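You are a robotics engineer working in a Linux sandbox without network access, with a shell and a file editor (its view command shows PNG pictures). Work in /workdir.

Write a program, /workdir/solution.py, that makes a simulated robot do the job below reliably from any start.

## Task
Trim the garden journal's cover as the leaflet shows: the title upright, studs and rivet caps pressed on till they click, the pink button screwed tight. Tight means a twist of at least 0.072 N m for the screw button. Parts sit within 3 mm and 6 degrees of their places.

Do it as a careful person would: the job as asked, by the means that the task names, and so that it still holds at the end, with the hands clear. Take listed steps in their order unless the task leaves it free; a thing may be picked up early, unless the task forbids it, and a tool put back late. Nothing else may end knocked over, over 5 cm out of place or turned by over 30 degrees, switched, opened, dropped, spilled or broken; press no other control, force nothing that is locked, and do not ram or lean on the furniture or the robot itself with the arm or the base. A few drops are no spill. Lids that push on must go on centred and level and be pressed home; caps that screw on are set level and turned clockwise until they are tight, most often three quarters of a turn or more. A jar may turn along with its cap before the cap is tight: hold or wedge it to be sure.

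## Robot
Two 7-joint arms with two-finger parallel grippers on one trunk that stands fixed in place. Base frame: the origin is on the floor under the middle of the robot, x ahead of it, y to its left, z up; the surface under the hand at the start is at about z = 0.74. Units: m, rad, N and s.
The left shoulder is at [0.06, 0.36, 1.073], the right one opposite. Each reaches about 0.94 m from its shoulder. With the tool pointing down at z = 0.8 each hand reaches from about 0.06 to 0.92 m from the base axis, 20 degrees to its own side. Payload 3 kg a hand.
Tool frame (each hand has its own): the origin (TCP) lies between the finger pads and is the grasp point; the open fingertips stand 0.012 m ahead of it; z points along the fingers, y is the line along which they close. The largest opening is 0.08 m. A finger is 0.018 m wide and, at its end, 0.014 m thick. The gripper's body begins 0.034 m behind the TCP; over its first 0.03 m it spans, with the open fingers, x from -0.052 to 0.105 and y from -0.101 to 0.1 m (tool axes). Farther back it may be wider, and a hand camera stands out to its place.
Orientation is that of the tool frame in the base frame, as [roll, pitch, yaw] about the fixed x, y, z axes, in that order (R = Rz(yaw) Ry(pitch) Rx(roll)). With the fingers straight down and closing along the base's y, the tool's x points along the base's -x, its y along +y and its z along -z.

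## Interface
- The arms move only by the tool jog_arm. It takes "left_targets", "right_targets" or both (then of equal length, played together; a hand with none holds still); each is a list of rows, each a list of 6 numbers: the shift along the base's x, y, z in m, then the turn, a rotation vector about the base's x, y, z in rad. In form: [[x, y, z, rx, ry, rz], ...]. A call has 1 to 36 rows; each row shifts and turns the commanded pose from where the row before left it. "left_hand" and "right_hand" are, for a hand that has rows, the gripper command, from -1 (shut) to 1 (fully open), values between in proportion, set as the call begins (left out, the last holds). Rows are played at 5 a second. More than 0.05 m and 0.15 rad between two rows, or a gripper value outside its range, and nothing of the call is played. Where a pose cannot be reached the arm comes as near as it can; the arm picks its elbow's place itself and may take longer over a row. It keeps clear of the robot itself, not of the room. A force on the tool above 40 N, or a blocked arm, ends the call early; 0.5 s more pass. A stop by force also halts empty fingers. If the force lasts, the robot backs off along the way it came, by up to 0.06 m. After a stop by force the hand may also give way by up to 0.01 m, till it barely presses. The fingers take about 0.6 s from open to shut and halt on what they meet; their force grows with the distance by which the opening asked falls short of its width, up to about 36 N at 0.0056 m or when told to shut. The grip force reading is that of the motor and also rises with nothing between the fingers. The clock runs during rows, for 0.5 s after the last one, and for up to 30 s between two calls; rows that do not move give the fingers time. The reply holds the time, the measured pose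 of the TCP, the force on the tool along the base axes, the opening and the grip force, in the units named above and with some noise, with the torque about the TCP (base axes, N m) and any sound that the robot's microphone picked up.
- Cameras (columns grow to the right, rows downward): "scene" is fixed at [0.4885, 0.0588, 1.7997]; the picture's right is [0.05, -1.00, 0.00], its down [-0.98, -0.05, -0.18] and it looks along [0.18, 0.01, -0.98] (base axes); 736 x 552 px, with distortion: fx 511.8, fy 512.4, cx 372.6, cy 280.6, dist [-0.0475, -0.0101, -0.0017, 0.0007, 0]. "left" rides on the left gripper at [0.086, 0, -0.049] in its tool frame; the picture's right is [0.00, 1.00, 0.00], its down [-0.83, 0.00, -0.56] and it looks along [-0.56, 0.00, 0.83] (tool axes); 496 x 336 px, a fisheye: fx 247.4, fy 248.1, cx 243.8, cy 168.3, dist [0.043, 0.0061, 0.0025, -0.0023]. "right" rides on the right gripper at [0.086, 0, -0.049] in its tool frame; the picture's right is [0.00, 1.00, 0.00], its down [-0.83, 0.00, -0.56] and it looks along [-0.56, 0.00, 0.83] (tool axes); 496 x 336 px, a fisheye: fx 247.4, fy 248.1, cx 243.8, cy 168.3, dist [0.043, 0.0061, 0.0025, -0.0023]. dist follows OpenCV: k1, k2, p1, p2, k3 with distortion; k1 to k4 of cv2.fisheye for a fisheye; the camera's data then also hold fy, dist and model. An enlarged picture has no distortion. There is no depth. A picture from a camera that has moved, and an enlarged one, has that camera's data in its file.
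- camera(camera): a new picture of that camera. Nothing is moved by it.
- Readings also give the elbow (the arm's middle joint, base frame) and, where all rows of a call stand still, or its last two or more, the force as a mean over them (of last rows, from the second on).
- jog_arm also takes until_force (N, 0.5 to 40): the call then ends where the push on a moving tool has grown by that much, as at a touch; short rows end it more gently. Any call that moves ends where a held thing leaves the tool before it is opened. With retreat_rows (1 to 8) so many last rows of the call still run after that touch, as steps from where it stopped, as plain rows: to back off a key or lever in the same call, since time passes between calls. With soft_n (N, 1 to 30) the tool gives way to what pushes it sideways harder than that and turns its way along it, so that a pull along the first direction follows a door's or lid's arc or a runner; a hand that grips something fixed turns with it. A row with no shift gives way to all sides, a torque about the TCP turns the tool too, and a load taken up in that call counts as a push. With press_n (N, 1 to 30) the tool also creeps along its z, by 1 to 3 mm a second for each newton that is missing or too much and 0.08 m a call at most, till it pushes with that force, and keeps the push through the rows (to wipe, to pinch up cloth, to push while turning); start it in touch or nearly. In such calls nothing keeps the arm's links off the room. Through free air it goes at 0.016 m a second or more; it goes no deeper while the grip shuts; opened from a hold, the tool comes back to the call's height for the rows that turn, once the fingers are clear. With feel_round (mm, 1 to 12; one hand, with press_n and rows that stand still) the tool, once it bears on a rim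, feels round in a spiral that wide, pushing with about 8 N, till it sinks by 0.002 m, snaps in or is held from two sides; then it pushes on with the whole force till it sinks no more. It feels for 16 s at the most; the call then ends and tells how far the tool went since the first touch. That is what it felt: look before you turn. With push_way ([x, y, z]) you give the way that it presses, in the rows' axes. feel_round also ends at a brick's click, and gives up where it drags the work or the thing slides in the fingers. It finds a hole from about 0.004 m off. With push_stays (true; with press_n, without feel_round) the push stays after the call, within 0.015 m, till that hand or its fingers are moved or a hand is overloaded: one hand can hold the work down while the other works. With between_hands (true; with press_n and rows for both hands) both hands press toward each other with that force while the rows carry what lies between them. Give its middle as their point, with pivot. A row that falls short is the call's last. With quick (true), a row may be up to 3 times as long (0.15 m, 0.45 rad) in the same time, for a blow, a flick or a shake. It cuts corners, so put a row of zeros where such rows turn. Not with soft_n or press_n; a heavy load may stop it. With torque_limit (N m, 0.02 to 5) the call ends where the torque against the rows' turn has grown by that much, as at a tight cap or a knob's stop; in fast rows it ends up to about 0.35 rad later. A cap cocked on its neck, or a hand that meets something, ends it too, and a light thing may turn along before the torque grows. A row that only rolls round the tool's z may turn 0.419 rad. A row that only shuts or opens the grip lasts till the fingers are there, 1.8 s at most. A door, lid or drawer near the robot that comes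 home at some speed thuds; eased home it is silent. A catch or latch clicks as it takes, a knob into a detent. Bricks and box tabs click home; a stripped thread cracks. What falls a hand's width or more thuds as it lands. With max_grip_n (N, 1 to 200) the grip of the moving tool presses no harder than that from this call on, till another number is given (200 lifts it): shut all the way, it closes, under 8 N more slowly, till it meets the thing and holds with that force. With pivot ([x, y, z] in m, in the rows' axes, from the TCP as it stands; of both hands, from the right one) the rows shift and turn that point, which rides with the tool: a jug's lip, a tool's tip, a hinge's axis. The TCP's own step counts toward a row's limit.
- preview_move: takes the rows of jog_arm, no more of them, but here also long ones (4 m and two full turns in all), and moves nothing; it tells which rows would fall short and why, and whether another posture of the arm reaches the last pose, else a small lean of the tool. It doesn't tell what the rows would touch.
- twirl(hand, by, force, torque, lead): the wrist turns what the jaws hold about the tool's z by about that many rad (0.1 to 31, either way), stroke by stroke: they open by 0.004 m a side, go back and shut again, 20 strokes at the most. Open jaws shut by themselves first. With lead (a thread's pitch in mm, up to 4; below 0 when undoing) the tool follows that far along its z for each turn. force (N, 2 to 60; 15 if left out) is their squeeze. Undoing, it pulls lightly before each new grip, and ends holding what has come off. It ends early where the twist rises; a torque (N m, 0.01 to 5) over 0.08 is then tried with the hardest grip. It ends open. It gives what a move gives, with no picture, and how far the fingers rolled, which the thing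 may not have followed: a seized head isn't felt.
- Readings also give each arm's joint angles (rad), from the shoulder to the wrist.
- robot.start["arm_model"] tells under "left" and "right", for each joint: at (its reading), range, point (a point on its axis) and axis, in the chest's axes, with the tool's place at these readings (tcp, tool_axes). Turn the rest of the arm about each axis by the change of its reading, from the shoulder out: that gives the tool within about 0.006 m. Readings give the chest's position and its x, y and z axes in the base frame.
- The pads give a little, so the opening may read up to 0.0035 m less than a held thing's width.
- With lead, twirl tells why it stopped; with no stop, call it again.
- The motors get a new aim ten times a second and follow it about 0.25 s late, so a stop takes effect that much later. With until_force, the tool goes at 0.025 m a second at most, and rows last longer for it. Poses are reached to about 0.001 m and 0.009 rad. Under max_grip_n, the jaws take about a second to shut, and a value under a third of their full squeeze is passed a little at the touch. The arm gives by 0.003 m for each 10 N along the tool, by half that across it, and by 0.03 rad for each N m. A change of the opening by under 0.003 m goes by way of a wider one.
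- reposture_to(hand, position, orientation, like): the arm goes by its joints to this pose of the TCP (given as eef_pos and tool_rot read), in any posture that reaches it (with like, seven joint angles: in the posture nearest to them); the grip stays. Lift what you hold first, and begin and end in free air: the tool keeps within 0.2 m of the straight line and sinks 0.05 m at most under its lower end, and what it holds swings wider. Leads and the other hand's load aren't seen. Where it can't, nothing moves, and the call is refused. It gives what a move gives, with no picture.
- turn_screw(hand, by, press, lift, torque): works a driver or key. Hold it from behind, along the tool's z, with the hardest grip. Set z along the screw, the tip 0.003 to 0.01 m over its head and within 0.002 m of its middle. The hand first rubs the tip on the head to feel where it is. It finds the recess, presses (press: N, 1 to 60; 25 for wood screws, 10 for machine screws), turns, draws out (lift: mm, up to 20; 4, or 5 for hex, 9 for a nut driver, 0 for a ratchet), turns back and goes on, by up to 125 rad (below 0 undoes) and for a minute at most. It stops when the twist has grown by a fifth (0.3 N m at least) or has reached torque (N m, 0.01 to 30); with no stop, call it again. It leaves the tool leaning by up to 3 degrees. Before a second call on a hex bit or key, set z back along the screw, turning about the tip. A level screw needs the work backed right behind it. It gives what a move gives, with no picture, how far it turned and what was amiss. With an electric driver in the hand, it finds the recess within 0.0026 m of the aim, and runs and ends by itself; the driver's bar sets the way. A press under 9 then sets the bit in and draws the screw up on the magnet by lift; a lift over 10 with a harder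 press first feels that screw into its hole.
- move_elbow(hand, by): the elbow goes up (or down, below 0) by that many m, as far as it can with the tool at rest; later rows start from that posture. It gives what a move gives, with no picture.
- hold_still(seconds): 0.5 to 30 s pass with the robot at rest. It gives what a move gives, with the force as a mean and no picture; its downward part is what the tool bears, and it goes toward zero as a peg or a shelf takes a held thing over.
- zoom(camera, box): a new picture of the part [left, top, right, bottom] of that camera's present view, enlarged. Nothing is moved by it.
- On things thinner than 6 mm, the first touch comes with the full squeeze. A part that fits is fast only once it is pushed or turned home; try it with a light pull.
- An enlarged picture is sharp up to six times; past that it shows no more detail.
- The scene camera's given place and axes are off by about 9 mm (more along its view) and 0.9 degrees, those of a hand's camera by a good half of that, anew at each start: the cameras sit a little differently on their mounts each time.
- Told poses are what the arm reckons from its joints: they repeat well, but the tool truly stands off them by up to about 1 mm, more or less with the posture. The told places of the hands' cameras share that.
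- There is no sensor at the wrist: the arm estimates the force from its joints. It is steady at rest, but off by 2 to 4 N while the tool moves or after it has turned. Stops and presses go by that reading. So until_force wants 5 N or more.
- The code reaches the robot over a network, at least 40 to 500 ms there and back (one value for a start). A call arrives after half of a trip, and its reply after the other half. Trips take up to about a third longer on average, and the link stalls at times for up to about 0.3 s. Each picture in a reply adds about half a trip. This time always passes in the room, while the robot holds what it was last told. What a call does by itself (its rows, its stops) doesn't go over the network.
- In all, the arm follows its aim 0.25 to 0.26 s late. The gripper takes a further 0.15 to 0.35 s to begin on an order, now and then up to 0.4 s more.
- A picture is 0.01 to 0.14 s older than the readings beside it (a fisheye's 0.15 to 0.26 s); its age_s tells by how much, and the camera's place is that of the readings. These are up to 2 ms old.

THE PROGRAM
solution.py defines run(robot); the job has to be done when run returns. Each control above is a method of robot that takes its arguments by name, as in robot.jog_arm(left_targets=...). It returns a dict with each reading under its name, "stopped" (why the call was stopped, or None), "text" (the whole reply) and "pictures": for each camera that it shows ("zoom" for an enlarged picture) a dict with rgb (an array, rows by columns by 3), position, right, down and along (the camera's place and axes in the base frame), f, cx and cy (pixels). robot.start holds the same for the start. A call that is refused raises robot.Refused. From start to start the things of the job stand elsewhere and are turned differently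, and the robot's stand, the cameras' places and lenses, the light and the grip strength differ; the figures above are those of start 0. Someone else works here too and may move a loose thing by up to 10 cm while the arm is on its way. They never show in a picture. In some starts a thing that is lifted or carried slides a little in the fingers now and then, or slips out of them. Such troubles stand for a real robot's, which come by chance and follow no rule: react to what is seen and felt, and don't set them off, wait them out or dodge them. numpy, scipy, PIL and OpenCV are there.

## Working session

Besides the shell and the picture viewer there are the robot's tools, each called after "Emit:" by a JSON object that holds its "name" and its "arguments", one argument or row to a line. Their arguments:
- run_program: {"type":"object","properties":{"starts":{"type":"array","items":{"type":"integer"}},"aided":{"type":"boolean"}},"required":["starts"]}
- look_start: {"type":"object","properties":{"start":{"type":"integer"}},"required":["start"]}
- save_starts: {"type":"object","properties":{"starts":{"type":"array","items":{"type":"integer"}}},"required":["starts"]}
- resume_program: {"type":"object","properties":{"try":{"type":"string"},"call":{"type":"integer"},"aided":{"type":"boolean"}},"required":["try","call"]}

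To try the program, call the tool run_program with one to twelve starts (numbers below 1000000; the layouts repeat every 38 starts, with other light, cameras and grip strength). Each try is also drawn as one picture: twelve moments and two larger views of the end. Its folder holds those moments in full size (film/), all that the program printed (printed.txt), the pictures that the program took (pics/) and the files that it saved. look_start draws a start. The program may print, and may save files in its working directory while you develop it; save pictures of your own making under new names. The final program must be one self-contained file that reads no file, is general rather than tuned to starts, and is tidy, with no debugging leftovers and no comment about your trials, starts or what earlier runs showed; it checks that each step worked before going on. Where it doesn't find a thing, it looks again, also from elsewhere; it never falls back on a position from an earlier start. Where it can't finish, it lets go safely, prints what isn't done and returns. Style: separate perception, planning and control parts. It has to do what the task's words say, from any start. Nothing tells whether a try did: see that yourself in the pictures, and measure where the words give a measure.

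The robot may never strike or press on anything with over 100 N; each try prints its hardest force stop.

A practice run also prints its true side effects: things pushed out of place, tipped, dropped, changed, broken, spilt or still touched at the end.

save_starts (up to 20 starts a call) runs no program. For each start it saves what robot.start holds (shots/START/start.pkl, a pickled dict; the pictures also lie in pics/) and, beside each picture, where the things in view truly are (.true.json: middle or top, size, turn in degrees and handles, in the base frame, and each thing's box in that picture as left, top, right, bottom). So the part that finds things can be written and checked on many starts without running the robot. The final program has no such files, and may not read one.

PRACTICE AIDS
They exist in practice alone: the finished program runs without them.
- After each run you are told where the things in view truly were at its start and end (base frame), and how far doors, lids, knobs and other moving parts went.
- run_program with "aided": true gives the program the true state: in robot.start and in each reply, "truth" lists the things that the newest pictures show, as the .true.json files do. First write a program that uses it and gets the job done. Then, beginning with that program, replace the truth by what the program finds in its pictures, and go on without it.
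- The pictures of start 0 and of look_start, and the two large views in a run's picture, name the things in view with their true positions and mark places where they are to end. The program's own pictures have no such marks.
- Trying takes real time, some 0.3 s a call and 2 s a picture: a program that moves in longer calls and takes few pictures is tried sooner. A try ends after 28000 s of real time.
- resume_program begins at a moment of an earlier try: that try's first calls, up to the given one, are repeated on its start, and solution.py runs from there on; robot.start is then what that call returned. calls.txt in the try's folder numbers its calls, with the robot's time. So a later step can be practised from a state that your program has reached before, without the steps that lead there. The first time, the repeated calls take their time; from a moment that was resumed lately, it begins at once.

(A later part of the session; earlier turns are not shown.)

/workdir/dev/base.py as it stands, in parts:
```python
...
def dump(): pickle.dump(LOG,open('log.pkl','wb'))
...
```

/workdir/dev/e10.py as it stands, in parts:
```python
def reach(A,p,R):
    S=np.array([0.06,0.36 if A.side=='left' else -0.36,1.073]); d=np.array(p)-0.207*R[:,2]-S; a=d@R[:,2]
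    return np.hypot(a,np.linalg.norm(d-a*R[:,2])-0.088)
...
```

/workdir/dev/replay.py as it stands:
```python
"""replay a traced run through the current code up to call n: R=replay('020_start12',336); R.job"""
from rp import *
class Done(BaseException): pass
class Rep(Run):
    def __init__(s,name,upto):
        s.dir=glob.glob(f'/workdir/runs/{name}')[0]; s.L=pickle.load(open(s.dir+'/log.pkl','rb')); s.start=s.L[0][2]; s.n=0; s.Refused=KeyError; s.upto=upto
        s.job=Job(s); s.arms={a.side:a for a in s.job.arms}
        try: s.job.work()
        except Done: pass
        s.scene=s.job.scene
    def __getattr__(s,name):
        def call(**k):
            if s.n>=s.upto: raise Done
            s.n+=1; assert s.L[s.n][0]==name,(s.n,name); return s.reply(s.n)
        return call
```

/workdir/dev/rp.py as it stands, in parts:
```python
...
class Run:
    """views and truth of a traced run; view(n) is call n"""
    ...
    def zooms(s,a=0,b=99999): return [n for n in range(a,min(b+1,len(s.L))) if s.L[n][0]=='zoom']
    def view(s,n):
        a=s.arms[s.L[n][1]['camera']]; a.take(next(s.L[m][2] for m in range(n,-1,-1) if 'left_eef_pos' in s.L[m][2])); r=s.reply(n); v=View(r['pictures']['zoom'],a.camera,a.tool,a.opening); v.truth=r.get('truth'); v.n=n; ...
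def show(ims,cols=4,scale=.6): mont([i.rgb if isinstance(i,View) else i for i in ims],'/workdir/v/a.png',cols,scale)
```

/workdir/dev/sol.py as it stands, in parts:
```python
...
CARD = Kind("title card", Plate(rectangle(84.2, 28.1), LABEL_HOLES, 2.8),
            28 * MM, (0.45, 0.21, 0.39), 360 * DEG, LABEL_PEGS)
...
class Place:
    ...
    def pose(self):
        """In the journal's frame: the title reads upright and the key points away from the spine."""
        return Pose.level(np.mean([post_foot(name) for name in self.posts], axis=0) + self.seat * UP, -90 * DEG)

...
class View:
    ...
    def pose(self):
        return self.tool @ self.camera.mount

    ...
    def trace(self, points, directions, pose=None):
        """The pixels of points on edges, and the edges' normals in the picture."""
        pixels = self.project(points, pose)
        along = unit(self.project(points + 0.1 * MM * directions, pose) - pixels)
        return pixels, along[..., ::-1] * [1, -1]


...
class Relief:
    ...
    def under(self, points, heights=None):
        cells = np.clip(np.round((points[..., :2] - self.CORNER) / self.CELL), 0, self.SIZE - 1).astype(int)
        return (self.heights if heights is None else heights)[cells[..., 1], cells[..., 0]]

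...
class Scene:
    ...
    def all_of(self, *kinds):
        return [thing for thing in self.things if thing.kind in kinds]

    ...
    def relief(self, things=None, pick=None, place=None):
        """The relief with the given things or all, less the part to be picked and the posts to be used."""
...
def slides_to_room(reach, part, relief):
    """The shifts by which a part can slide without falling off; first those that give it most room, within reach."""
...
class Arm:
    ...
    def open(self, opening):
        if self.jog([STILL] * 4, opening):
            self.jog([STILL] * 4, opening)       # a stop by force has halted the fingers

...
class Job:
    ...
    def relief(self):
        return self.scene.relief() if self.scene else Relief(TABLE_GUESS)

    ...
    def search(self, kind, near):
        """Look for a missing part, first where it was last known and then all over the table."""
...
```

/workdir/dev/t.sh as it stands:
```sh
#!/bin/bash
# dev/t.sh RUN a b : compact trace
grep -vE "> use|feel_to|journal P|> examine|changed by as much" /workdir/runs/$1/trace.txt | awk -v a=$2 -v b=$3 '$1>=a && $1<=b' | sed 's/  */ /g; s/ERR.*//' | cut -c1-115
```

```bash
cd /workdir; sed -n 60,440p src/24_scene.py
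```

```text
        """With a margin for the fingers."""
        return cv2.dilate(self.heights, cv2.getStructuringElement(cv2.MORPH_ELLIPSE, (3, 3)))

    @cached_property
    def wide(self):
        """With a margin for the rest of the hand."""
        return cv2.dilate(self.heights, np.ones((5, 5)))

    def room_over(self, level):
        """For each cell, how far it is to the nearest thing that stands above a level."""
        return cv2.distanceTransform((self.heights < level + MM).astype(np.uint8), cv2.DIST_L2, 5) * self.CELL

    def under(self, points, heights=None):
        cells = np.clip(np.round((points[..., :2] - self.CORNER) / self.CELL), 0, self.SIZE - 1).astype(int)
        return (self.heights if heights is None else heights)[cells[..., 1], cells[..., 0]]

    def hides(self, point, eye):
        """Whether something blocks the line of sight from an eye to a point."""
        ray = np.linspace(point, eye, 100)
        return np.any(self.under(ray) > np.maximum(ray[:, 2], self.under(point)) + 2 * MM)


@dataclass
class Scene:
    journal: Pose
    leaflet: list = field(default_factory=list)     # solids that cover it
    things: list = field(default_factory=list)
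    pegs: dict = field(default_factory=dict)        # for each kind of holder, solids in its frame
    homes: dict = field(default_factory=dict)       # and where it stood at first
    fitted: list = field(default_factory=list)      # the places that hold their parts
    tried: list = field(default_factory=list)       # tool poses of failed grips and of drags

    @property
    def table(self):
        return self.journal.at[2] - COVER_HEIGHT

    @property
    def bare_posts(self):
        taken = {name for place in self.fitted for name in place.posts}
        return [name for name in POSTS if name not in taken and not ("key" in taken and "key" in name)]

    def all_of(self, *kinds):
        return [thing for thing in self.things if thing.kind in kinds]

    def lacks(self, kind):
        """Whether fewer loose parts of a kind are known than are still needed."""
        needed = [place for stage in STAGES for place in stage if place.kind is kind and place not in self.fitted]
        return len(self.all_of(kind)) < len(needed)

    def is_on(self, part, place, play):
        """Whether a part lies level and rightly turned on a place's posts, at most `play` above its seat."""
        error = (self.journal @ place.pose).inverse() @ part.pose
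        return (np.hypot(*error.at[:2]) < 2.5 * MM and -3 * MM < error.at[2] < play
                and error.tilt * part.kind.shape.radius < 3 * MM
                and abs(wrap(error.yaw, part.kind.symmetry or 1e-6)) < 4.5 * DEG)

    def is_picture(self, thing):
        """Whether a seeming part is behind the leaflet's face or under the table, as its drawings seem to be."""
        solid = Relief(self.table)
        for step in self.leaflet:
            solid.add(step)
        return thing.centre[2] < solid.under(thing.centre) - 15 * MM or thing.corners[:, 2].min() < self.table - 6 * MM

    def forget(self, thing):
        """Drop whatever sighting there is of a thing."""
        same_within = 0.8 * thing.kind.width if thing.kind in SNAP_ONS else np.inf
        self.things = [other for other in self.things
                       if other.kind is not thing.kind or flat_distance(other.middle, thing.middle) > same_within]

    def note(self, thing):
        self.forget(thing)
        self.things.append(thing)

    def carried_by(self, holder):
        """The plates that lie on a holder's pegs."""
        return [plate for plate in self.all_of(*PLATES)
                if plate.is_over(holder) and abs(plate.pose.at[2] - self.table - PEG_SHOULDER) < 3 * MM]

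    def may_slide(self, part, slide):
        """Whether the holder under a part, if any, stays near its home even if it goes along with the part."""
        offsets = [holder.pose.at - self.homes.get(holder.kind, holder.pose.at)
                   for holder in self.all_of(*HOLDERS) if part.is_over(holder)]
        return all(np.linalg.norm(offset + slide) < max(36 * MM, np.linalg.norm(offset)) for offset in offsets)

    def note_holders(self):
        """Note where the holders stand, and their pegs, which the plates hide as long as they lie on them."""
        for holder in self.all_of(*HOLDERS):
            self.homes[holder.kind] = holder.pose.at
            self.pegs[holder.kind] = [holder.pose.inward(plate.pose.outward(lifted(circle(radius, x), top) * MM))
                                      for plate in self.carried_by(holder) for x, shoulder in plate.kind.pegs
                                      for radius, top in ((shoulder, 0), (1.5, 5))]

    def follow_holders(self, view):
        """Where a view shows that a holder has shifted, shift it with all that it carries."""
        self.scan([view], [kind for kind in HOLDERS if not self.all_of(kind)])
        for holder in self.all_of(*HOLDERS):
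            seen = nearest(self.sightings(view, holder.kind, 0), holder.middle, 0.12) or holder
            yaw = holder.pose.yaw + wrap(seen.pose.yaw - holder.pose.yaw, np.pi)
            shift = Pose.level(seen.pose.at, yaw) @ holder.pose.inverse()
            if np.abs(shift.outward(holder.corners) - holder.corners).max() > 4 * MM:
                for thing in (holder, *self.carried_by(holder)):
                    self.note(replace(thing, pose=shift @ thing.pose))

    def relief(self, things=None, pick=None, place=None):
        """The relief with the given things or all, less the part to be picked and the posts to be used."""
        relief = Relief(self.table)
        book_and_cradle = [(COVER_SIZE / MM + 1, 0), ((229, 173), -14), ((278, 26), -32)]
        for size, top in book_and_cradle:
            relief.add(self.journal.outward(lifted(rectangle(*size), top) * MM + COVER_MIDDLE))
        for name in set(POSTS) - set(place.posts if place else ()):
            relief.add(self.journal.outward(POST_SHAPES[name].corners + post_foot(name)))
        for done in self.fitted:
            if not (place and done.posts == place.posts and done.kind.width < place.kind.width):
                relief.add((self.journal @ done.pose).outward(done.kind.shape.corners))
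        for solid in self.leaflet:
            relief.add(solid)
        for thing in self.things if things is None else things:
            if thing is not pick:
                relief.add(thing.corners)
            for peg in self.pegs.get(thing.kind, ()):
                relief.add(thing.pose.outward(peg))
        return relief

    def sightings(self, view, kind, height, slack=0.0):
        """The loose things of a kind that a view shows at a height above the table, give or take `slack`."""
        beneath = self.all_of(*HOLDERS) if kind in HOLDERS else self.all_of(*HOLDERS, *PLATES)
        relief = self.relief([thing for thing in beneath if thing.kind is not kind])
        taken = [(self.journal @ place.pose).at for place in self.fitted if place.kind.is_knob and kind.is_knob]
        return [thing for thing in spot(view, kind, self.table + height, slack, relief)
                if all(flat_distance(thing.middle, at) > 0.7 * kind.width for at in taken)]

    def scan(self, views, kinds):
        """Note the things that the views show at their usual height above the table."""
        for kind in kinds:
            found = [thing for view in views for thing in self.sightings(view, kind, PEG_SHOULDER * (kind in PLATES))]
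            for thing in sorted(found, key=lambda thing: thing.score):
                self.note(thing)

    def strays(self, view, kind):
        """What may be parts of a kind, not yet known, on the table, a holder or the journal; the likeliest first."""
        found = [thing for height in (0, PEG_SHOULDER - 4 * MM, COVER_HEIGHT + 4 * MM)
                 for thing in self.sightings(view, kind, height, 4 * MM)
                 if not nearest(self.all_of(kind), thing.middle, kind.width)]
        return sorted(found, key=lambda thing: -thing.score)

    def hunches(self, views, kind, near):
        """Guesses at where a part lies near a point, in whatever attitude: spots with its colour in all views."""
        ground, known = self.relief(self.all_of(*HOLDERS)), self.relief()
        spots = level_grid(near[:2] - 0.14, near[:2] + 0.14, 0, 3 * MM).reshape(-1, 3)
        spots[:, 2] = ground.under(spots)
        spots = spots[(known.under(spots, known.wide - ground.wide) == 0) & (spots[:, 2] < self.journal.at[2] + 0.015)]
        spots = np.concatenate([spots + share * kind.shape.radius * UP for share in (0.1, 0.4, 0.7, 1)])
        weights = np.prod([sample(blur(tint(view, kind) ** 2, 0.2 * kind.width * view.scale_at(near)),
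                                  view.project(spots)) for view in views], axis=0)
        for _ in range(5):
            best = spots[weights.argmax()]
            weights[np.linalg.norm((spots - best)[:, :2], axis=1) < 30 * MM] = 0
            yield Thing(kind, Pose.level(best - kind.centre))


# ---------------------------------------------------------------- finding things

def likeness(view, colour, spread=(0.6, 0.11, 0.2)):
    """For each pixel, from 0 to 1, how like the given colour it is."""
    off = (view.colour - np.float32(colour)) / np.float32(spread)
    return np.exp(-0.5 * np.einsum("ijk,ijk->ij", off, off)) * view.clear


def tint(view, kind):
    """A lenient likeness, for a part that may be lit from any side."""
    return likeness(view, kind.colour, (1.3, 0.18, 0.35))


def bare_table(view):
    return likeness(view, (0, 0, 0), (1.5, 0.09, 0.12))


def level_grid(low, high, z, cell):
    """Points of a level plane, in rows along x."""
    xs, ys = np.meshgrid(*(np.arange(a, max(b, a + cell), cell) for a, b in zip(low, high)))
    return np.dstack([xs, ys, np.full(xs.shape, z)])


def find_leaflet(views, table):
    """The standing leaflet, found by its foot, as a flight of steps that covers its slope."""
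    cell = 2 * MM
    places = level_grid((0.72, -0.5), (1.1, 0.7), table, cell)
    paper = np.any([sample(likeness(view, PAPER, (0.5, 0.06, 0.08)), view.project(places)) > 0.5 for view in views], 0)
    bare = np.any([sample(bare_table(view), view.project(places)) > 0.6 for view in views], 0)
    sheet = largest_patch(ndimage.binary_opening(ndimage.binary_closing(paper & ~bare, iterations=4), iterations=12))
    foot = places[np.arange(len(sheet)), sheet.argmax(axis=1)][sheet.any(axis=1)]
    if len(foot) * cell < LEAFLET_WIDTH / 3:
        return []
    lines = [Pose.level(point, yaw * DEG) for point in foot[::5] for yaw in np.arange(-20, 20, 0.25)]
    offsets = np.array([line.inward(foot)[:, 0] for line in lines])
    line = lines[np.sum(np.exp(-(offsets / cell) ** 2) - (offsets < -3 * cell), axis=1).argmax()]
    local = line.inward(foot)
    low, high = np.percentile(local[local[:, 0] < 30 * MM, 1], [0, 100])
    ends = (min(low, high - LEAFLET_WIDTH) - cell, max(high, low + LEAFLET_WIDTH) + cell)
    return [line.outward(box_corners(((top - 5 * MM) * np.tan(LEAFLET_LEAN), 0.2), ends, (top,)))
            for top in np.arange(4, 271, 4) * MM]


def stencil(shape, yaw, cell):
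    """A filter that takes the mean over a shape's face, less the mean over a band round it."""
    half, fine = int(shape.radius / cell) + 4, 4
    image = np.zeros((fine * (2 * half + 1),) * 2, np.float32)
    loops = [loop @ turn(yaw * UP)[:2, :2].T / cell + half + 0.5 for loop in shape.loops]
    cv2.fillPoly(image, [np.round(fine * loop - 0.5).astype(np.int32) for loop in loops], 1)
    inside = cv2.resize(image, None, fx=1 / fine, fy=1 / fine, interpolation=cv2.INTER_AREA)
    band = cv2.dilate(inside, cv2.getStructuringElement(cv2.MORPH_ELLIPSE, (7, 7))) - cv2.dilate(inside, None)
    return inside / inside.sum() - band / band.sum()


def spot(view, kind, level, slack, relief):
    """The things of a kind that a view shows with their undersides at `level`, where the relief bears that out."""
    shape = kind.shape
    cell = max(1.5 * MM, kind.width / 20)
    bearing = np.abs(relief.heights - level) < (4 if kind in HOLDERS else 11) * MM
    ground = relief.CORNER + relief.CELL * np.argwhere(bearing)[:, ::-1]
    if not len(ground):
        return []
    border = view.on_plane(np.array([[0, 0], [0, 1], [1, 0], [1, 1]]) * view.rgb.shape[1::-1], level)[:, :2]
    low = np.max([area.min(axis=0) for area in (WORK_AREA, ground, border)], axis=0)
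    high = np.min([area.max(axis=0) for area in (WORK_AREA, ground, border)], axis=0)
    if np.any(high <= low):
        return []
    margin = shape.radius + 4 * cell
    places = level_grid(low - margin, high + margin, level + shape.face_height, cell)
    chart = sample(blur(likeness(view, kind.colour), 0.4 * cell * view.scale_at(places.mean(axis=(0, 1)))),
                   view.project(places))
    turns = max(1, round(kind.symmetry * shape.radius / (4 * cell)))
    yaws = np.arange(turns) * kind.symmetry / turns
    contrasts = np.dstack([cv2.filter2D(chart, -1, stencil(shape, yaw, cell), borderType=cv2.BORDER_CONSTANT)
                           for yaw in yaws])
    contrast = contrasts.max(axis=-1) * np.all((places[..., :2] >= low) & (places[..., :2] <= high), axis=-1)
    peaks = np.argwhere((contrast == ndimage.maximum_filter(contrast, int(kind.width / cell))) & (contrast > 0.25))
    peaks = [peak for peak in map(tuple, peaks)
             if relief.under(places[peak], bearing) and not relief.hides(places[peak], view.pose.at)]
    found = []
    for peak in sorted(peaks, key=lambda peak: -contrast[peak])[:8 if kind.is_knob else 3]:
        yaw = yaws[contrasts[peak].argmax()]
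        guesses = [Pose.level([*places[peak][:2], level], yaw + share * kind.symmetry / turns)
                   for share in (np.linspace(-1, 1, 9) if kind.symmetry else [0])]
        start = best_start(view, shape, guesses, grid(2 * cell, cell / 2), cell / 3)
        tilt = slack / shape.radius
        freedom = [cell + slack, cell + slack, slack, tilt, tilt, 3 * DEG]
        fit = fit_edges([view], shape, start, freedom, cell + slack / 2)
        if fit.in_view > 0.6 and fit.support > (0.7 if kind.is_knob else 0.55):
            face = view.on_plane(view.project(fit.pose.outward(shape.face_height * UP)), level + shape.face_height)
            found.append(Thing(kind, Pose.level([*face[0, :2], level], fit.pose.yaw), contrast[peak] * fit.support))
    return found


# ---------------------------------------------------------------- measuring a part closely

def title_ink(view, pose):
    """How much ink a card has along the baseline of its title, and at the height of the tall letters."""
    strips = [box_corners(np.arange(-14, 14, 0.2), side * np.arange(2.6, 4.3, 0.4), (3,)) * MM for side in (-1, 1)]
    lightness = [sample(view.tones, view.project(pose.outward(strip)))[:, 0] for strip in strips]
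    return [np.percentile(strip, 75) - strip.mean() for strip in lightness]


def about_middle(kind, pose, rotation):
    """A part's pose, turned about its middle by a rotation vector of the outer frame."""
    middle = Pose.level(kind.middle)
    return (pose @ middle).moved(0, rotation) @ middle.inverse()


def hole_shows(view, pose):
    """Whether a knob turns its underside, with the dark hole, to the camera."""
    hole, face = (sample(view.tones, view.project(pose.outward(lifted(circle(radius * MM), 0))))[:, 0]
                  for radius in (1, 4.3))
    return unit(pose.inward(view.pose.at))[2] < -0.3 and np.percentile(face, 20) - np.median(hole) > 0.3


def attitudes(kind, pose):
    """The poses that a part seen from afar may really have."""
    if kind.is_knob:
        upright = Pose.level(pose.outward(kind.middle) - kind.middle)
        tipped = [circle(tilt * DEG, corners=ways) for tilt, ways in ((0, 1), (40, 6), (88, 12), (135, 6), (165, 6))]
        return [about_middle(kind, upright, rotation) for rotation in lifted(np.concatenate(tipped), 0)]
    if kind is KEY:
        return [pose, pose @ Pose.level([53 * MM, 0, 0], np.pi)]
    return [pose]


def locate(views, thing, tilt):
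    """The pose of a plate that lies near where it was seen, with about a tilt: a random search that narrows down."""
    kind, shape, rng = thing.kind, thing.kind.shape, np.random.default_rng(0)
    some = np.linspace(0, len(shape.rim) - 1, 60).astype(int)
    rim, ways = lifted(shape.rim[some], shape.height) - kind.centre, shape.directions[some]
    levers = np.sqrt(rim.var(axis=0).sum() - rim.var(axis=0))
    charts = [tint(view, kind) for view in views]
    at = rng.normal(thing.centre, 10 * MM, (6000, 3))
    axes = turn(rng.normal(0, tilt, at.shape) * (1 - UP)) @ turn(rng.uniform(-np.pi, np.pi, at.shape) * UP)
    for step in np.geomspace(4 * MM, 0.4 * MM, 14):
        top, directions, inward = (local @ axes.swapaxes(1, 2) for local in (rim, ways, np.cross(UP, ways)))
        top, scores = top + at[:, None], 0
        for view, chart in zip(views, charts):
            flank_shows = np.sum(inward * (view.pose.at - top), axis=-1, keepdims=True) < 0
            points = top - flank_shows * shape.height * axes[:, None, :, 2]
            sigma = max(0.8, 0.6 * step * view.scale_at(thing.centre))
            strength = edge_strength(view.slopes(sigma), *view.trace(points, directions))
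            either_side = view.project([points + by * MM * inward for by in (1.5, -1.5)])
            inside, outside = sample(blur(chart, sigma), either_side)
            scores += np.mean(strength / (strength + 0.15) * (inside - 0.3 * outside), axis=1)
        best = np.repeat(np.argsort(-scores)[:100], 15)
        sizes = step * np.tile(np.linspace(0, 1, 15), 100)[:, None]
        at = at[best] + sizes * rng.normal(size=(len(best), 3))
        axes = axes[best] @ turn(sizes * rng.normal(size=(len(best), 3)) / levers)
    return Pose(at[0] - axes[0] @ kind.centre, axes[0])


def with_title_upright(views, pose):
    """A card's pose, turned end for end or turned over as its title shows."""
    baseline, top = title_ink(max(views, key=lambda view: unit(pose.inward(view.pose.at))[2]), pose)
    if max(baseline, top) < 0.08:
        return about_middle(CARD, pose, np.pi * pose.axes[:, 1])
    return about_middle(CARD, pose, np.pi * pose.axes[:, 2]) if top > baseline else pose


def has_colour(views, kind, pose):
    """Whether what the views show at a pose is coloured like a kind of part."""
    points = pose.outward(kind.shape.inside)
    tints = np.concatenate([sample(tint(view, kind), view.project(points))[view.shows(points)] for view in views])
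    return np.sum(tints > 0.55) > len(tints) / 2


def measure(views, thing):
    """Fit a part on close views. Its height and tilt are measured only if they show it from different sides."""
    kind = thing.kind
    sights = unit(np.array([thing.middle - view.pose.at for view in views]))
    all_round = np.min(sights @ sights.T) < np.cos(12 * DEG)
    slack = 3 * MM if all_round else 0.2 * MM
    freedom = [3 * MM + slack, 3 * MM + slack, slack, *[slack / kind.shape.radius / 2] * 2, 5 * DEG]
    fits = []
    for guess in attitudes(kind, thing.pose):
        guess = best_start(views[0], kind.shape, [guess], grid(3 * MM, 0.5 * MM), 0.4 * MM)
        sight = unit(guess.at - views[0].pose.at)
        guess = best_start(views[-1], kind.shape, [guess], np.linspace(-3, 3, 25)[:, None] * slack * sight, 0.4 * MM)
        fits.append(fit_edges(views, kind.shape, guess, freedom))
    for tilt in (8, 25, 45):
        if all_round and not kind.is_knob and max(fit.support for fit in fits) < 0.7:
            fits.append(fit_edges(views, kind.shape, locate(views, thing, tilt * DEG), [slack] * 3 + [10 * DEG] * 3))

    def rating(fit):
        if kind.is_knob:
            return fit.support - 0.2 * min(fit.pose.tilt, 1) + 0.3 * any(hole_shows(view, fit.pose) for view in views)
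        return fit.support - 0.4 * np.sin(fit.pose.tilt) ** 2 + 0.03 * (fit is fits[0])

    best = max(fits, key=rating)
    least_support = 0.5 if best.seconded > 0.35 else 0.65
    if best.support < least_support or best.in_view < 0.4 or not has_colour(views, kind, best.pose):
        return None
    pose = best.pose
    if not kind.is_knob and pose.tilt > 90 * DEG:
        pose = about_middle(kind, pose, np.pi * pose.axes[:, 0])
    return Thing(kind, with_title_upright(views, pose) if kind is CARD else pose, best.support)


def measure_in_hand(view, kind, held):
    """A held part's pose in the tool frame, or None. It may have slid down, turned or dipped since `held`."""
    expected = view.tool @ held
    closing = view.tool.axes[:, 1]
    across = unit(np.cross(closing, UP))
    spins = np.arange(-15, 16, 3) * DEG if kind in (KEY, ROSETTE) else [0]
    dips = [0] if kind.is_knob else np.arange(-15, 16, 3) * DEG
    squared = held.axes[1, 2] * np.cross(closing, expected.axes[:, 2])      # the pads may have set it square
    guesses = [about_middle(kind, expected, spin * expected.axes[:, 2] + dip * closing + roll * squared)
               for spin, dip, roll in product(spins, dips, (0, 0.5, 1) if abs(held.axes[1, 2]) > 2 * DEG else [0])]
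    shifts = np.array([down * -UP + aside * across for down, aside in product(np.arange(-1.5, 7, 0.5), range(-3, 4))])
    start = best_start(view, kind.shape, guesses, shifts * MM, 0.4 * MM)
    loose = 1 if kind.is_knob else 4
    freedom = [0.4 * MM * loose, 0.2 * MM, 2 * MM, DEG + abs(held.axes[1, 2]), 2 * DEG * loose, 8 * DEG]
    fit = fit_edges([view], kind.shape, start, freedom, MM, expected, np.c_[across, np.cross(UP, across), UP])
    return view.tool.inverse() @ fit.pose if fit.support > 0.45 else None
```

```bash
cd /workdir; dev/t.sh 036_start50 55 100;  echo; dev/t.sh 036_start60 115 260; cd dev; cat > x1.py <<'E'
from rp import *
R=Run('036_start50'); a=[R.view(n) for n in R.zooms(75,92)][-4:]
R=Run('036_start60'); b=[R.view(n) for n in R.zooms(125,150)][:4]
show(a+b,4,.7)
E
python3 x1.py
```

```text
 55 154 measure -> <card P[661.6 297.8 756.8] y-52.7 t0.0 s0.90> 
 55 154 > pick [<grip c1.2 P[661.6 297.8 763.7] y127.3 t180.0 o42>]
 62 168 > line_up [title card (label, spine side and label, open side) <grip c1.2 P[739. -4.2 795.3] y89.9 t179.9 o
 62 168 INJECT title card [] [695.1 163.4 839.1]
 63 172 SETBACK DROPPED title card
 66 175 LANDED (array([646., 279., 749.]), -53.0, 180)
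 66 175 > search [title card]
 73 189 measure -> <card P[645.8 278.4 750.3] y-52.8 t179.7 s0.87> 
 78 202 measure -> <card P[645.6 278.7 750.3] y-53.0 t179.5 s0.96> 
 78 202 > draw_out [<card P[645.6 278.7 750.3] y-53.0 t180.0 s0.96>]
 78 202 SETBACK no hand can get at the title card
 86 224 measure -> <card P[645.8 278.6 750.4] y-53.0 t179.4 s0.96> 
 86 224 > draw_out [<card P[645.8 278.6 750.4] y-53.0 t180.0 s0.96>]
 86 224 SETBACK no hand can get at the title card
 94 245 measure -> <card P[645.6 278.7 750.4] y-53.0 t179.5 s0.97> 
 94 245 > draw_out [<card P[645.6 278.7 750.4] y-53.0 t180.0 s0.97>]
 94 245 SETBACK no hand can get at the title card

117 250 LANDED (array([ 693., -170., 750.]), -111.0, 90)
117 250 > search [key charm]
126 274 measure -> None 
128 283 measure -> None 
133 295 measure -> None 
135 303 measure -> None 
140 316 measure -> None 
142 326 measure -> None 
147 340 measure -> <charm P[590.5 -10.6 758.9] y83.8 t63.7 s0.63> 
152 352 measure -> None 
154 361 measure -> <charm P[589.3 -8.8 759.9] y84.9 t61.0 s0.51> 
154 361 > draw_out [<charm P[589.3 -8.8 759.9] y84.9 t61.0 s0.51>]
154 361 SETBACK no hand can get at the key charm
162 380 measure -> None 
164 388 measure -> <charm P[590.8 -8.2 757.1] y84.9 t60.2 s0.52> 
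164 388 > draw_out [<charm P[590.8 -8.2 757.1] y84.9 t60.2 s0.52>]
164 388 SETBACK no hand can get at the key charm
172 410 measure -> None 
174 419 measure -> <charm P[590.3 -6.6 758.1] y85.1 t59.0 s0.57> 
174 419 > draw_out [<charm P[590.3 -6.6 758.1] y85.1 t59.0 s0.57>]
174 419 SETBACK no hand can get at the key charm
182 438 measure -> None 
184 446 measure -> <charm P[591.5 -4.7 755.9] y85.0 t58.5 s0.54> 
184 446 > draw_out [<charm P[591.5 -4.7 755.9] y85.0 t58.5 s0.54>]
184 446 SETBACK no hand can get at the key charm
192 464 measure -> None 
194 474 measure -> <charm P[591.1 -2.9 756.5] y85.1 t58.1 s0.55> 
194 474 > draw_out [<charm P[591.1 -2.9 756.5] y85.1 t58.1 s0.55>]
194 474 SETBACK no hand can get at the key charm
202 492 measure -> None 
204 500 measure -> <charm P[591.3 -2. 756. ] y85.0 t58.1 s0.60> 
204 500 > draw_out [<charm P[591.3 -2. 756. ] y85.0 t58.1 s0.60>]
204 500 SETBACK no hand can get at the key charm
212 517 measure -> None 
214 525 measure -> None 
214 525 SETBACK the part is not where it was seen
217 534 > search [key charm]
226 556 measure -> None 
228 563 measure -> None 
233 576 measure -> None 
235 585 measure -> <charm P[757.5 -4.2 759.6] y172.8 t54.9 s0.56> 
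240 600 measure -> None 
242 609 measure -> None 
242 609 SETBACK the part is not where it was seen
245 617 > search [key charm]
254 640 measure -> None 
256 647 measure -> None 
```

View /workdir/v/a.png

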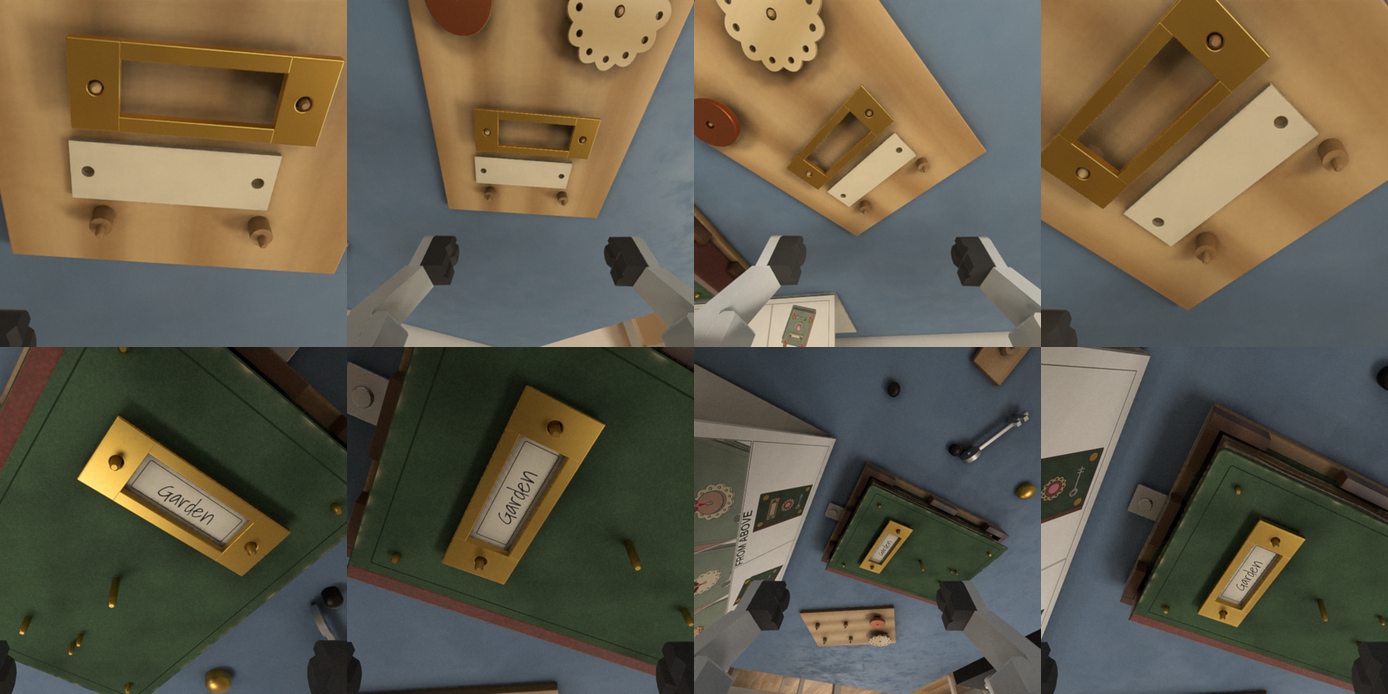

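```bash
cd /workdir/dev; cat > gs.py <<'E'
import glob,re,collections
rows=[]
for f in sorted(glob.glob('/workdir/runs/0[23][0-9]_*/trace.txt')):
    L=open(f).read().split('\n')
    for i,l in enumerate(L):
        m=re.search(r'> pick \[<grip c([\d.]+) .* t([\d.]+) o(\d+)',l)
        if not m: continue
        kind=next((re.search(r'-> <(\w+) .* t([\d.]+)',x).groups() for x in L[i::-1] if 'measure ' in x and '-> <' in x),None)
        res=next((x for x in L[i+1:] if 'SETBACK' in x or '> line_up' in x or '> set_down' in x or 'push_to' in x or 'INJECT' in x),'')
        rows.append((float(m[1]),kind,m[2],m[3],res.split('SETBACK')[1][:28] if 'SETBACK' in res else 'ok',f.split('/')[3],l.split()[0]))
for lo,hi in((0,2),(2,4),(4,6),(6,8.5),(8.5,12),(12,99)):
    r=[x for x in rows if lo<=x[0]<hi]; print(lo,hi,len(r),sum(x[4]=='ok' for x in r))
for x in sorted(rows):
    if x[0]>=8.5 and x[5]!='035_start20': print(x)
E
python3 gs.py
cat > x3.py <<'E'
from replay import *
R=Rep('036_start50',78)
sc=R.scene; job=R.job
card=sc.all_of(CARD); print(card)
pickle.dump(([(t.kind.name,t.pose.at,t.pose.axes) for t in sc.things],{k.name:v for k,v in sc.pegs.items()},(sc.journal.at,sc.journal.axes),sc.leaflet,[a.reach.shoulder for a in job.arms]),open('/tmp/s50.pkl','wb'))
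card=card[0]; reach=job.arms[0].reach; rel=sc.relief(pick=card)
print([s*1e3 for s in slides_to_room(reach,card,rel)])
print((rel.under(card.outline)*1e3).round())
E
python3 x3.py
```

```text
0 2 1444 1357
2 4 143 134
4 6 86 73
6 8.5 38 35
8.5 12 21 19
12 99 43 26
(8.8, ('cap', '1.4'), '160.0', '80', 'ok', '032_start91', '55')
(9.0, ('card', '0.9'), '172.7', '42', 'ok', '027_start82', '50')
(9.4, ('cap', '83.1'), '131.9', '26', 'ok', '030_start52', '259')
(9.4, ('cap', '84.2'), '130.8', '26', 'ok', '029_start9', '247')
(9.6, ('cap', '88.3'), '131.7', '26', 'ok', '022_start56', '249')
(9.7, ('card', '0.9'), '172.0', '42', 'ok', '032_start120', '40')
(9.7, ('stud', '4.7'), '177.5', '34', 'ok', '030_start49', '398')
(10.0, ('stud', '88.1'), '131.9', '34', 'ok', '035_start23', '411')
(10.0, ('stud', '89.1'), '130.9', '34', 'ok', '031_start0', '582')
(10.1, ('stud', '88.2'), '131.1', '34', 'ok', '035_start21', '486')
(10.1, ('stud', '88.7'), '131.3', '34', 'ok', '035_start21', '506')
(10.2, ('cap', '85.7'), '134.3', '26', 'ok', '036_start47', '354')
(10.5, ('button', '90.5'), '143.3', '38', 'ok', '029_start9', '392')
(10.5, ('stud', '90.3'), '144.7', '34', 'ok', '029_start9', '566')
(10.6, ('cap', '91.1'), '133.9', '26', 'ok', '036_start47', '317')
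(10.8, ('cap', '91.7'), '133.3', '26', 'ok', '036_start47', '337')
(10.9, ('cap', '90.4'), '134.6', '26', 'ok', '036_start47', '266')
(11.0, ('charm', '0.5'), '155.0', '35', 'ok', '030_start13', '190')
(11.4, ('card', '19.2'), '170.8', '42', 'ok', '031_start0', '100')
(12.1, ('cap', '90.3'), '144.7', '26', 'ok', '036_start47', '208')
(12.9, ('cap', '3.1'), '160.0', '18', 'ok', '026_start11', '186')
(13.3, ('card', '26.3'), '168.8', '42', 'ok', '031_start41', '341')
(14.6, ('frame', '20.0'), '179.9', '46', 'ok', '031_start44', '118')
(17.3, ('stud', '2.1'), '145.0', '80', ' the part did not come up wi', '036_start58', '483')
(17.3, ('stud', '2.7'), '170.0', '61', ' the part did not come up wi', '036_start58', '514')
(17.6, ('stud', '161.9'), '131.8', '34', 'ok', '035_start23', '395')
(18.0, ('stud', '162.6'), '147.0', '34', 'ok', '031_start0', '565')
(18.0, ('stud', '165.4'), '144.3', '34', 'ok', '029_start9', '550')
(19.0, ('cap', '173.1'), '146.9', '26', 'ok', '036_start47', '295')
(19.0, ('stud', '171.1'), '143.7', '34', 'ok', '035_start21', '465')
(19.2, ('button', '167.0'), '145.0', '38', 'ok', '029_start9', '369')
(19.5, ('cap', '176.9'), '147.9', '26', 'ok', '036_start47', '240')
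(20.0, ('cap', '173.5'), '156.4', '26', 'ok', '030_start52', '243')
(21.2, ('stud', '163.7'), '170.1', '34', 'ok', '031_start0', '540')
(22.4, ('stud', '162.3'), '171.2', '34', 'ok', '029_start9', '535')
(22.9, ('stud', '0.8'), '167.5', '61', ' the part did not come up wi', '036_start58', '536')
(25.4, ('stud', '3.0'), '167.5', '61', ' the part did not come up wi', '036_start58', '558')
(26.3, ('cap', '88.5'), '138.5', '80', 'ok', '029_start9', '229')
(27.6, ('card', '153.1'), '139.3', '42', ' the part did not come up wi', '029_start0', '74')
(28.1, ('card', '179.8'), '175.2', '42', 'ok', '027_start82', '89')
(30.1, ('card', '179.3'), '175.3', '42', 'ok', '027_start82', '68')
(30.1, ('card', '179.4'), '175.3', '42', 'ok', '027_start82', '106')
(30.1, ('card', '179.6'), '175.2', '42', 'ok', '027_start82', '147')
(30.1, ('card', '179.6'), '175.2', '42', 'ok', '027_start82', '165')
(30.5, ('card', '178.5'), '175.0', '42', ' the hand met something besi', '029_start0', '92')
(31.2, ('card', '133.1'), '150.4', '42', ' the part did not come up wi', '030_start46', '117')
(31.3, ('card', '179.7'), '175.2', '34', 'ok', '027_start82', '130')
(31.6, ('card', '179.3'), '175.4', '42', 'ok', '028_start0', '64')
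(31.7, ('card', '179.5'), '175.3', '42', 'ok', '028_start0', '87')
(32.1, ('card', '179.5'), '175.2', '42', 'ok', '028_start5', '64')
(32.1, ('card', '179.6'), '179.6', '42', 'ok', '027_start82', '183')
(32.9, ('card', '179.3'), '175.0', '42', ' the hand met something besi', '029_start0', '106')
(33.2, ('card', '179.1'), '175.2', '34', 'ok', '028_start5', '85')
(35.1, ('card', '179.5'), '175.0', '42', ' the hand met something besi', '029_start0', '120')
(37.8, ('card', '179.3'), '175.0', '42', ' the hand met something besi', '029_start0', '132')
(41.4, ('card', '178.9'), '175.0', '42', ' the hand met something besi', '029_start0', '145')
(41.7, ('card', '179.2'), '175.0', '42', ' the hand met something besi', '029_start0', '157')
Setback: DROPPED title card.
Setback: no hand can get at the title card.
[Thing(kind=Kind(name='title card', shape=<sol.Plate object at 0x7f34b0e47770>, width=0.028, colour=(0.45, 0.21, 0.39), symmetry=6.283185307179586, pegs=((-35, 5), (35, 5))), pose=Pose(at=array([0.65, 0.28, 0.75]), axes=array([[ 0.6, -0.8, -0. ],
       [-0.8, -0.6, -0. ],
       [-0. ,  0. , -1. ]])), score=np.float64(0.9601063829787234))]
[array([ 14.14, -14.14,   0.  ]), array([-24.75,  24.75,   0.  ]), array([  7.65, -18.48,   0.  ]), array([ 7.07, -7.07,  0.  ]), array([ 3.83, -9.24,  0.  ]), array([-14.14,  14.14,   0.  ]), array([-3.83,  9.24,  0.  ]), array([ -0., -10.,   0.]), array([-7.07,  7.07,  0.  ]), array([-9.24,  3.83,  0.  ]), array([-10.,   0.,   0.])]
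[748. 748. 748. 748. 748. 748. 748. 748. 748. 748. 748. 748. 748. 748. 748. 748. 748. 748. 748. 748. 748. 748. 748. 748. 748. 748. 748. 748. 748. 748. 748. 748. 748. 748. 748. 748. 748.
 748. 748. 748. 748. 748. 748. 748. 748. 748. 748. 748. 748. 748. 748. 748. 748. 748. 748. 748. 748. 748. 748. 748. 748. 748. 748. 748. 748. 748. 748. 748. 748. 748. 748. 748. 748. 748.
 748. 748. 748. 748. 748. 748. 748. 748. 748. 748. 748. 748. 748. 748. 748. 748. 748. 748. 748. 748. 748. 748. 748. 748. 748. 748. 748. 748. 748. 748. 748. 748. 748. 748. 748. 748. 748.
 748. 748. 748. 748. 748. 748. 748. 748. 748.]
```

```bash
cd /workdir; grep -vE "> use|feel_to|journal P|> examine|changed by as much" runs/036_start47/trace.txt | awk '$1>=188 && $1<=385' | sed 's/  */ /g' | cut -c1-125
```

```text
191 452 > line_up [rivet cap (label, spine side) <grip c0.0 P[739.5 132.2 803.3] y119.7 t179.9 o22>]
191 452 INJECT rivet cap [] [718. 108.4 838.3]
192 458 SETBACK DROPPED rivet cap
195 461 LANDED (array([729., -65., 746.]), -156.0, 90)
195 461 > search [rivet cap]
202 477 measure -> <cap P[731.7 -69.1 746.9] y25.8 t93.3 s0.97> ERR [0.5 1. 0.6] yaw -0.0 tilt 93/90
208 498 measure -> <cap P[730.9 -69.8 746.2] y25.0 t90.3 s0.94> ERR [-0.4 0.2 0.2] yaw 0.0 tilt 90/90
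208 498 > pick [<grip c12.1 P[728. -63.3 757.6] y-65.2 t144.7 o26>]
213 516 > set_down []
224 545 measure -> None 
226 553 measure -> None 
226 553 SETBACK the part is not where it was seen
234 567 measure -> <cap P[543. -82.4 750.8] y119.6 t173.5 s0.79> ERR [0.4 0.9 0.3] yaw 0.0 tilt 173/180
240 589 measure -> <cap P[542.8 -82.8 749.6] y119.3 t176.9 s0.84> ERR [ 0.9 -0. -0.9] yaw -0.0 tilt 177/180
240 589 > pick [<grip c19.5 P[543.4 -85.8 756.3] y-77.3 t147.9 o26>]
245 612 > set_down []
256 642 measure -> None 
258 649 measure -> None 
258 649 SETBACK the part is not where it was seen
266 664 measure -> <cap P[522.7 -47.8 746.7] y-53.0 t90.4 s0.92> ERR [0.3 0.8 0.6] yaw -0.0 tilt 90/90
266 664 > pick [<grip c10.9 P[516.5 -52.6 757.6] y37.6 t134.6 o26>]
273 685 > set_down []
280 712 untwist [left] -> None @[ 379.6 531.1 1023.9] F[-0.6, -2.8, -1.3] 
285 723 measure -> None 
287 729 measure -> None 
287 729 SETBACK the part is not where it was seen
295 744 measure -> <cap P[473. -12.5 751.4] y120.8 t173.1 s0.88> ERR [1. 1.2 0.9] yaw 0.0 tilt 173/180
295 744 > pick [<grip c19.0 P[472.7 -9. 757.7] y94.8 t146.9 o26>]
301 765 > set_down []
311 788 measure -> <cap P[482.9 -7.1 746.4] y18.2 t91.7 s0.98> ERR [0.3 1.2 0.3] yaw -0.0 tilt 92/90
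317 806 measure -> <cap P[483.1 -7.5 747.1] y22.7 t91.1 s0.67> ERR [0. 0.6 1. ] yaw -0.0 tilt 91/90
317 806 > pick [<grip c10.6 P[480.1 -0.2 758. ] y-68.0 t133.9 o26>]
324 827 > set_down []
331 851 untwist [right] -> None @[ 379.7 -529.5 1023.7] F[-3.0, -0.3, -0.6] 
337 862 measure -> <cap P[491.8 -12.8 747. ] y-45.6 t91.7 s0.94> ERR [-0.1 1.3 0.8] yaw 0.0 tilt 92/90
337 862 > pick [<grip c10.8 P[486.2 -18.4 757.7] y44.9 t133.3 o26>]
342 880 > set_down []
349 907 untwist [left] -> None @[ 379. 530.5 1023.8] F[0.3, -1.5, -1.2] 
354 917 measure -> <cap P[478.5 -0.9 745.3] y-60.2 t85.7 s0.93> ERR [ 0.5 -0.1 -0.2] yaw -0.0 tilt 86/86
354 917 > pick [<grip c10.2 P[471.3 -4. 756.4] y23.2 t134.3 o26>]
361 940 > set_down []
368 968 untwist [left] -> None @[ 378.6 530.7 1023.5] F[0.7, -1.3, -0.7] 
373 978 measure -> <cap P[478.6 0.7 740.2] y0.6 t0.3 s0.98> ERR [0.6 0.7 0.7] yaw -0.0 tilt 0/0
373 978 > pick [<grip c0.0 P[478.6 0.7 754.5] y90.0 t180.0 o26>]
378 994 > line_up [rivet cap (label, spine side) <grip c0.0 P[739.5 132.3 802.8] y120.0 t179.7 o22>]
383 1001 measure_in_hand -> P[ 0.1 0. 12.7] y89.7 t178.2 ERR [-0.1 1.1 0.6] yaw -0.0 tilt 2/0
385 1003 measure_in_hand -> P[ 0.2 0. 12.7] y89.6 t178.2 ERR [0.1 1.5 0.7] yaw 0.0 tilt 0/2
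```

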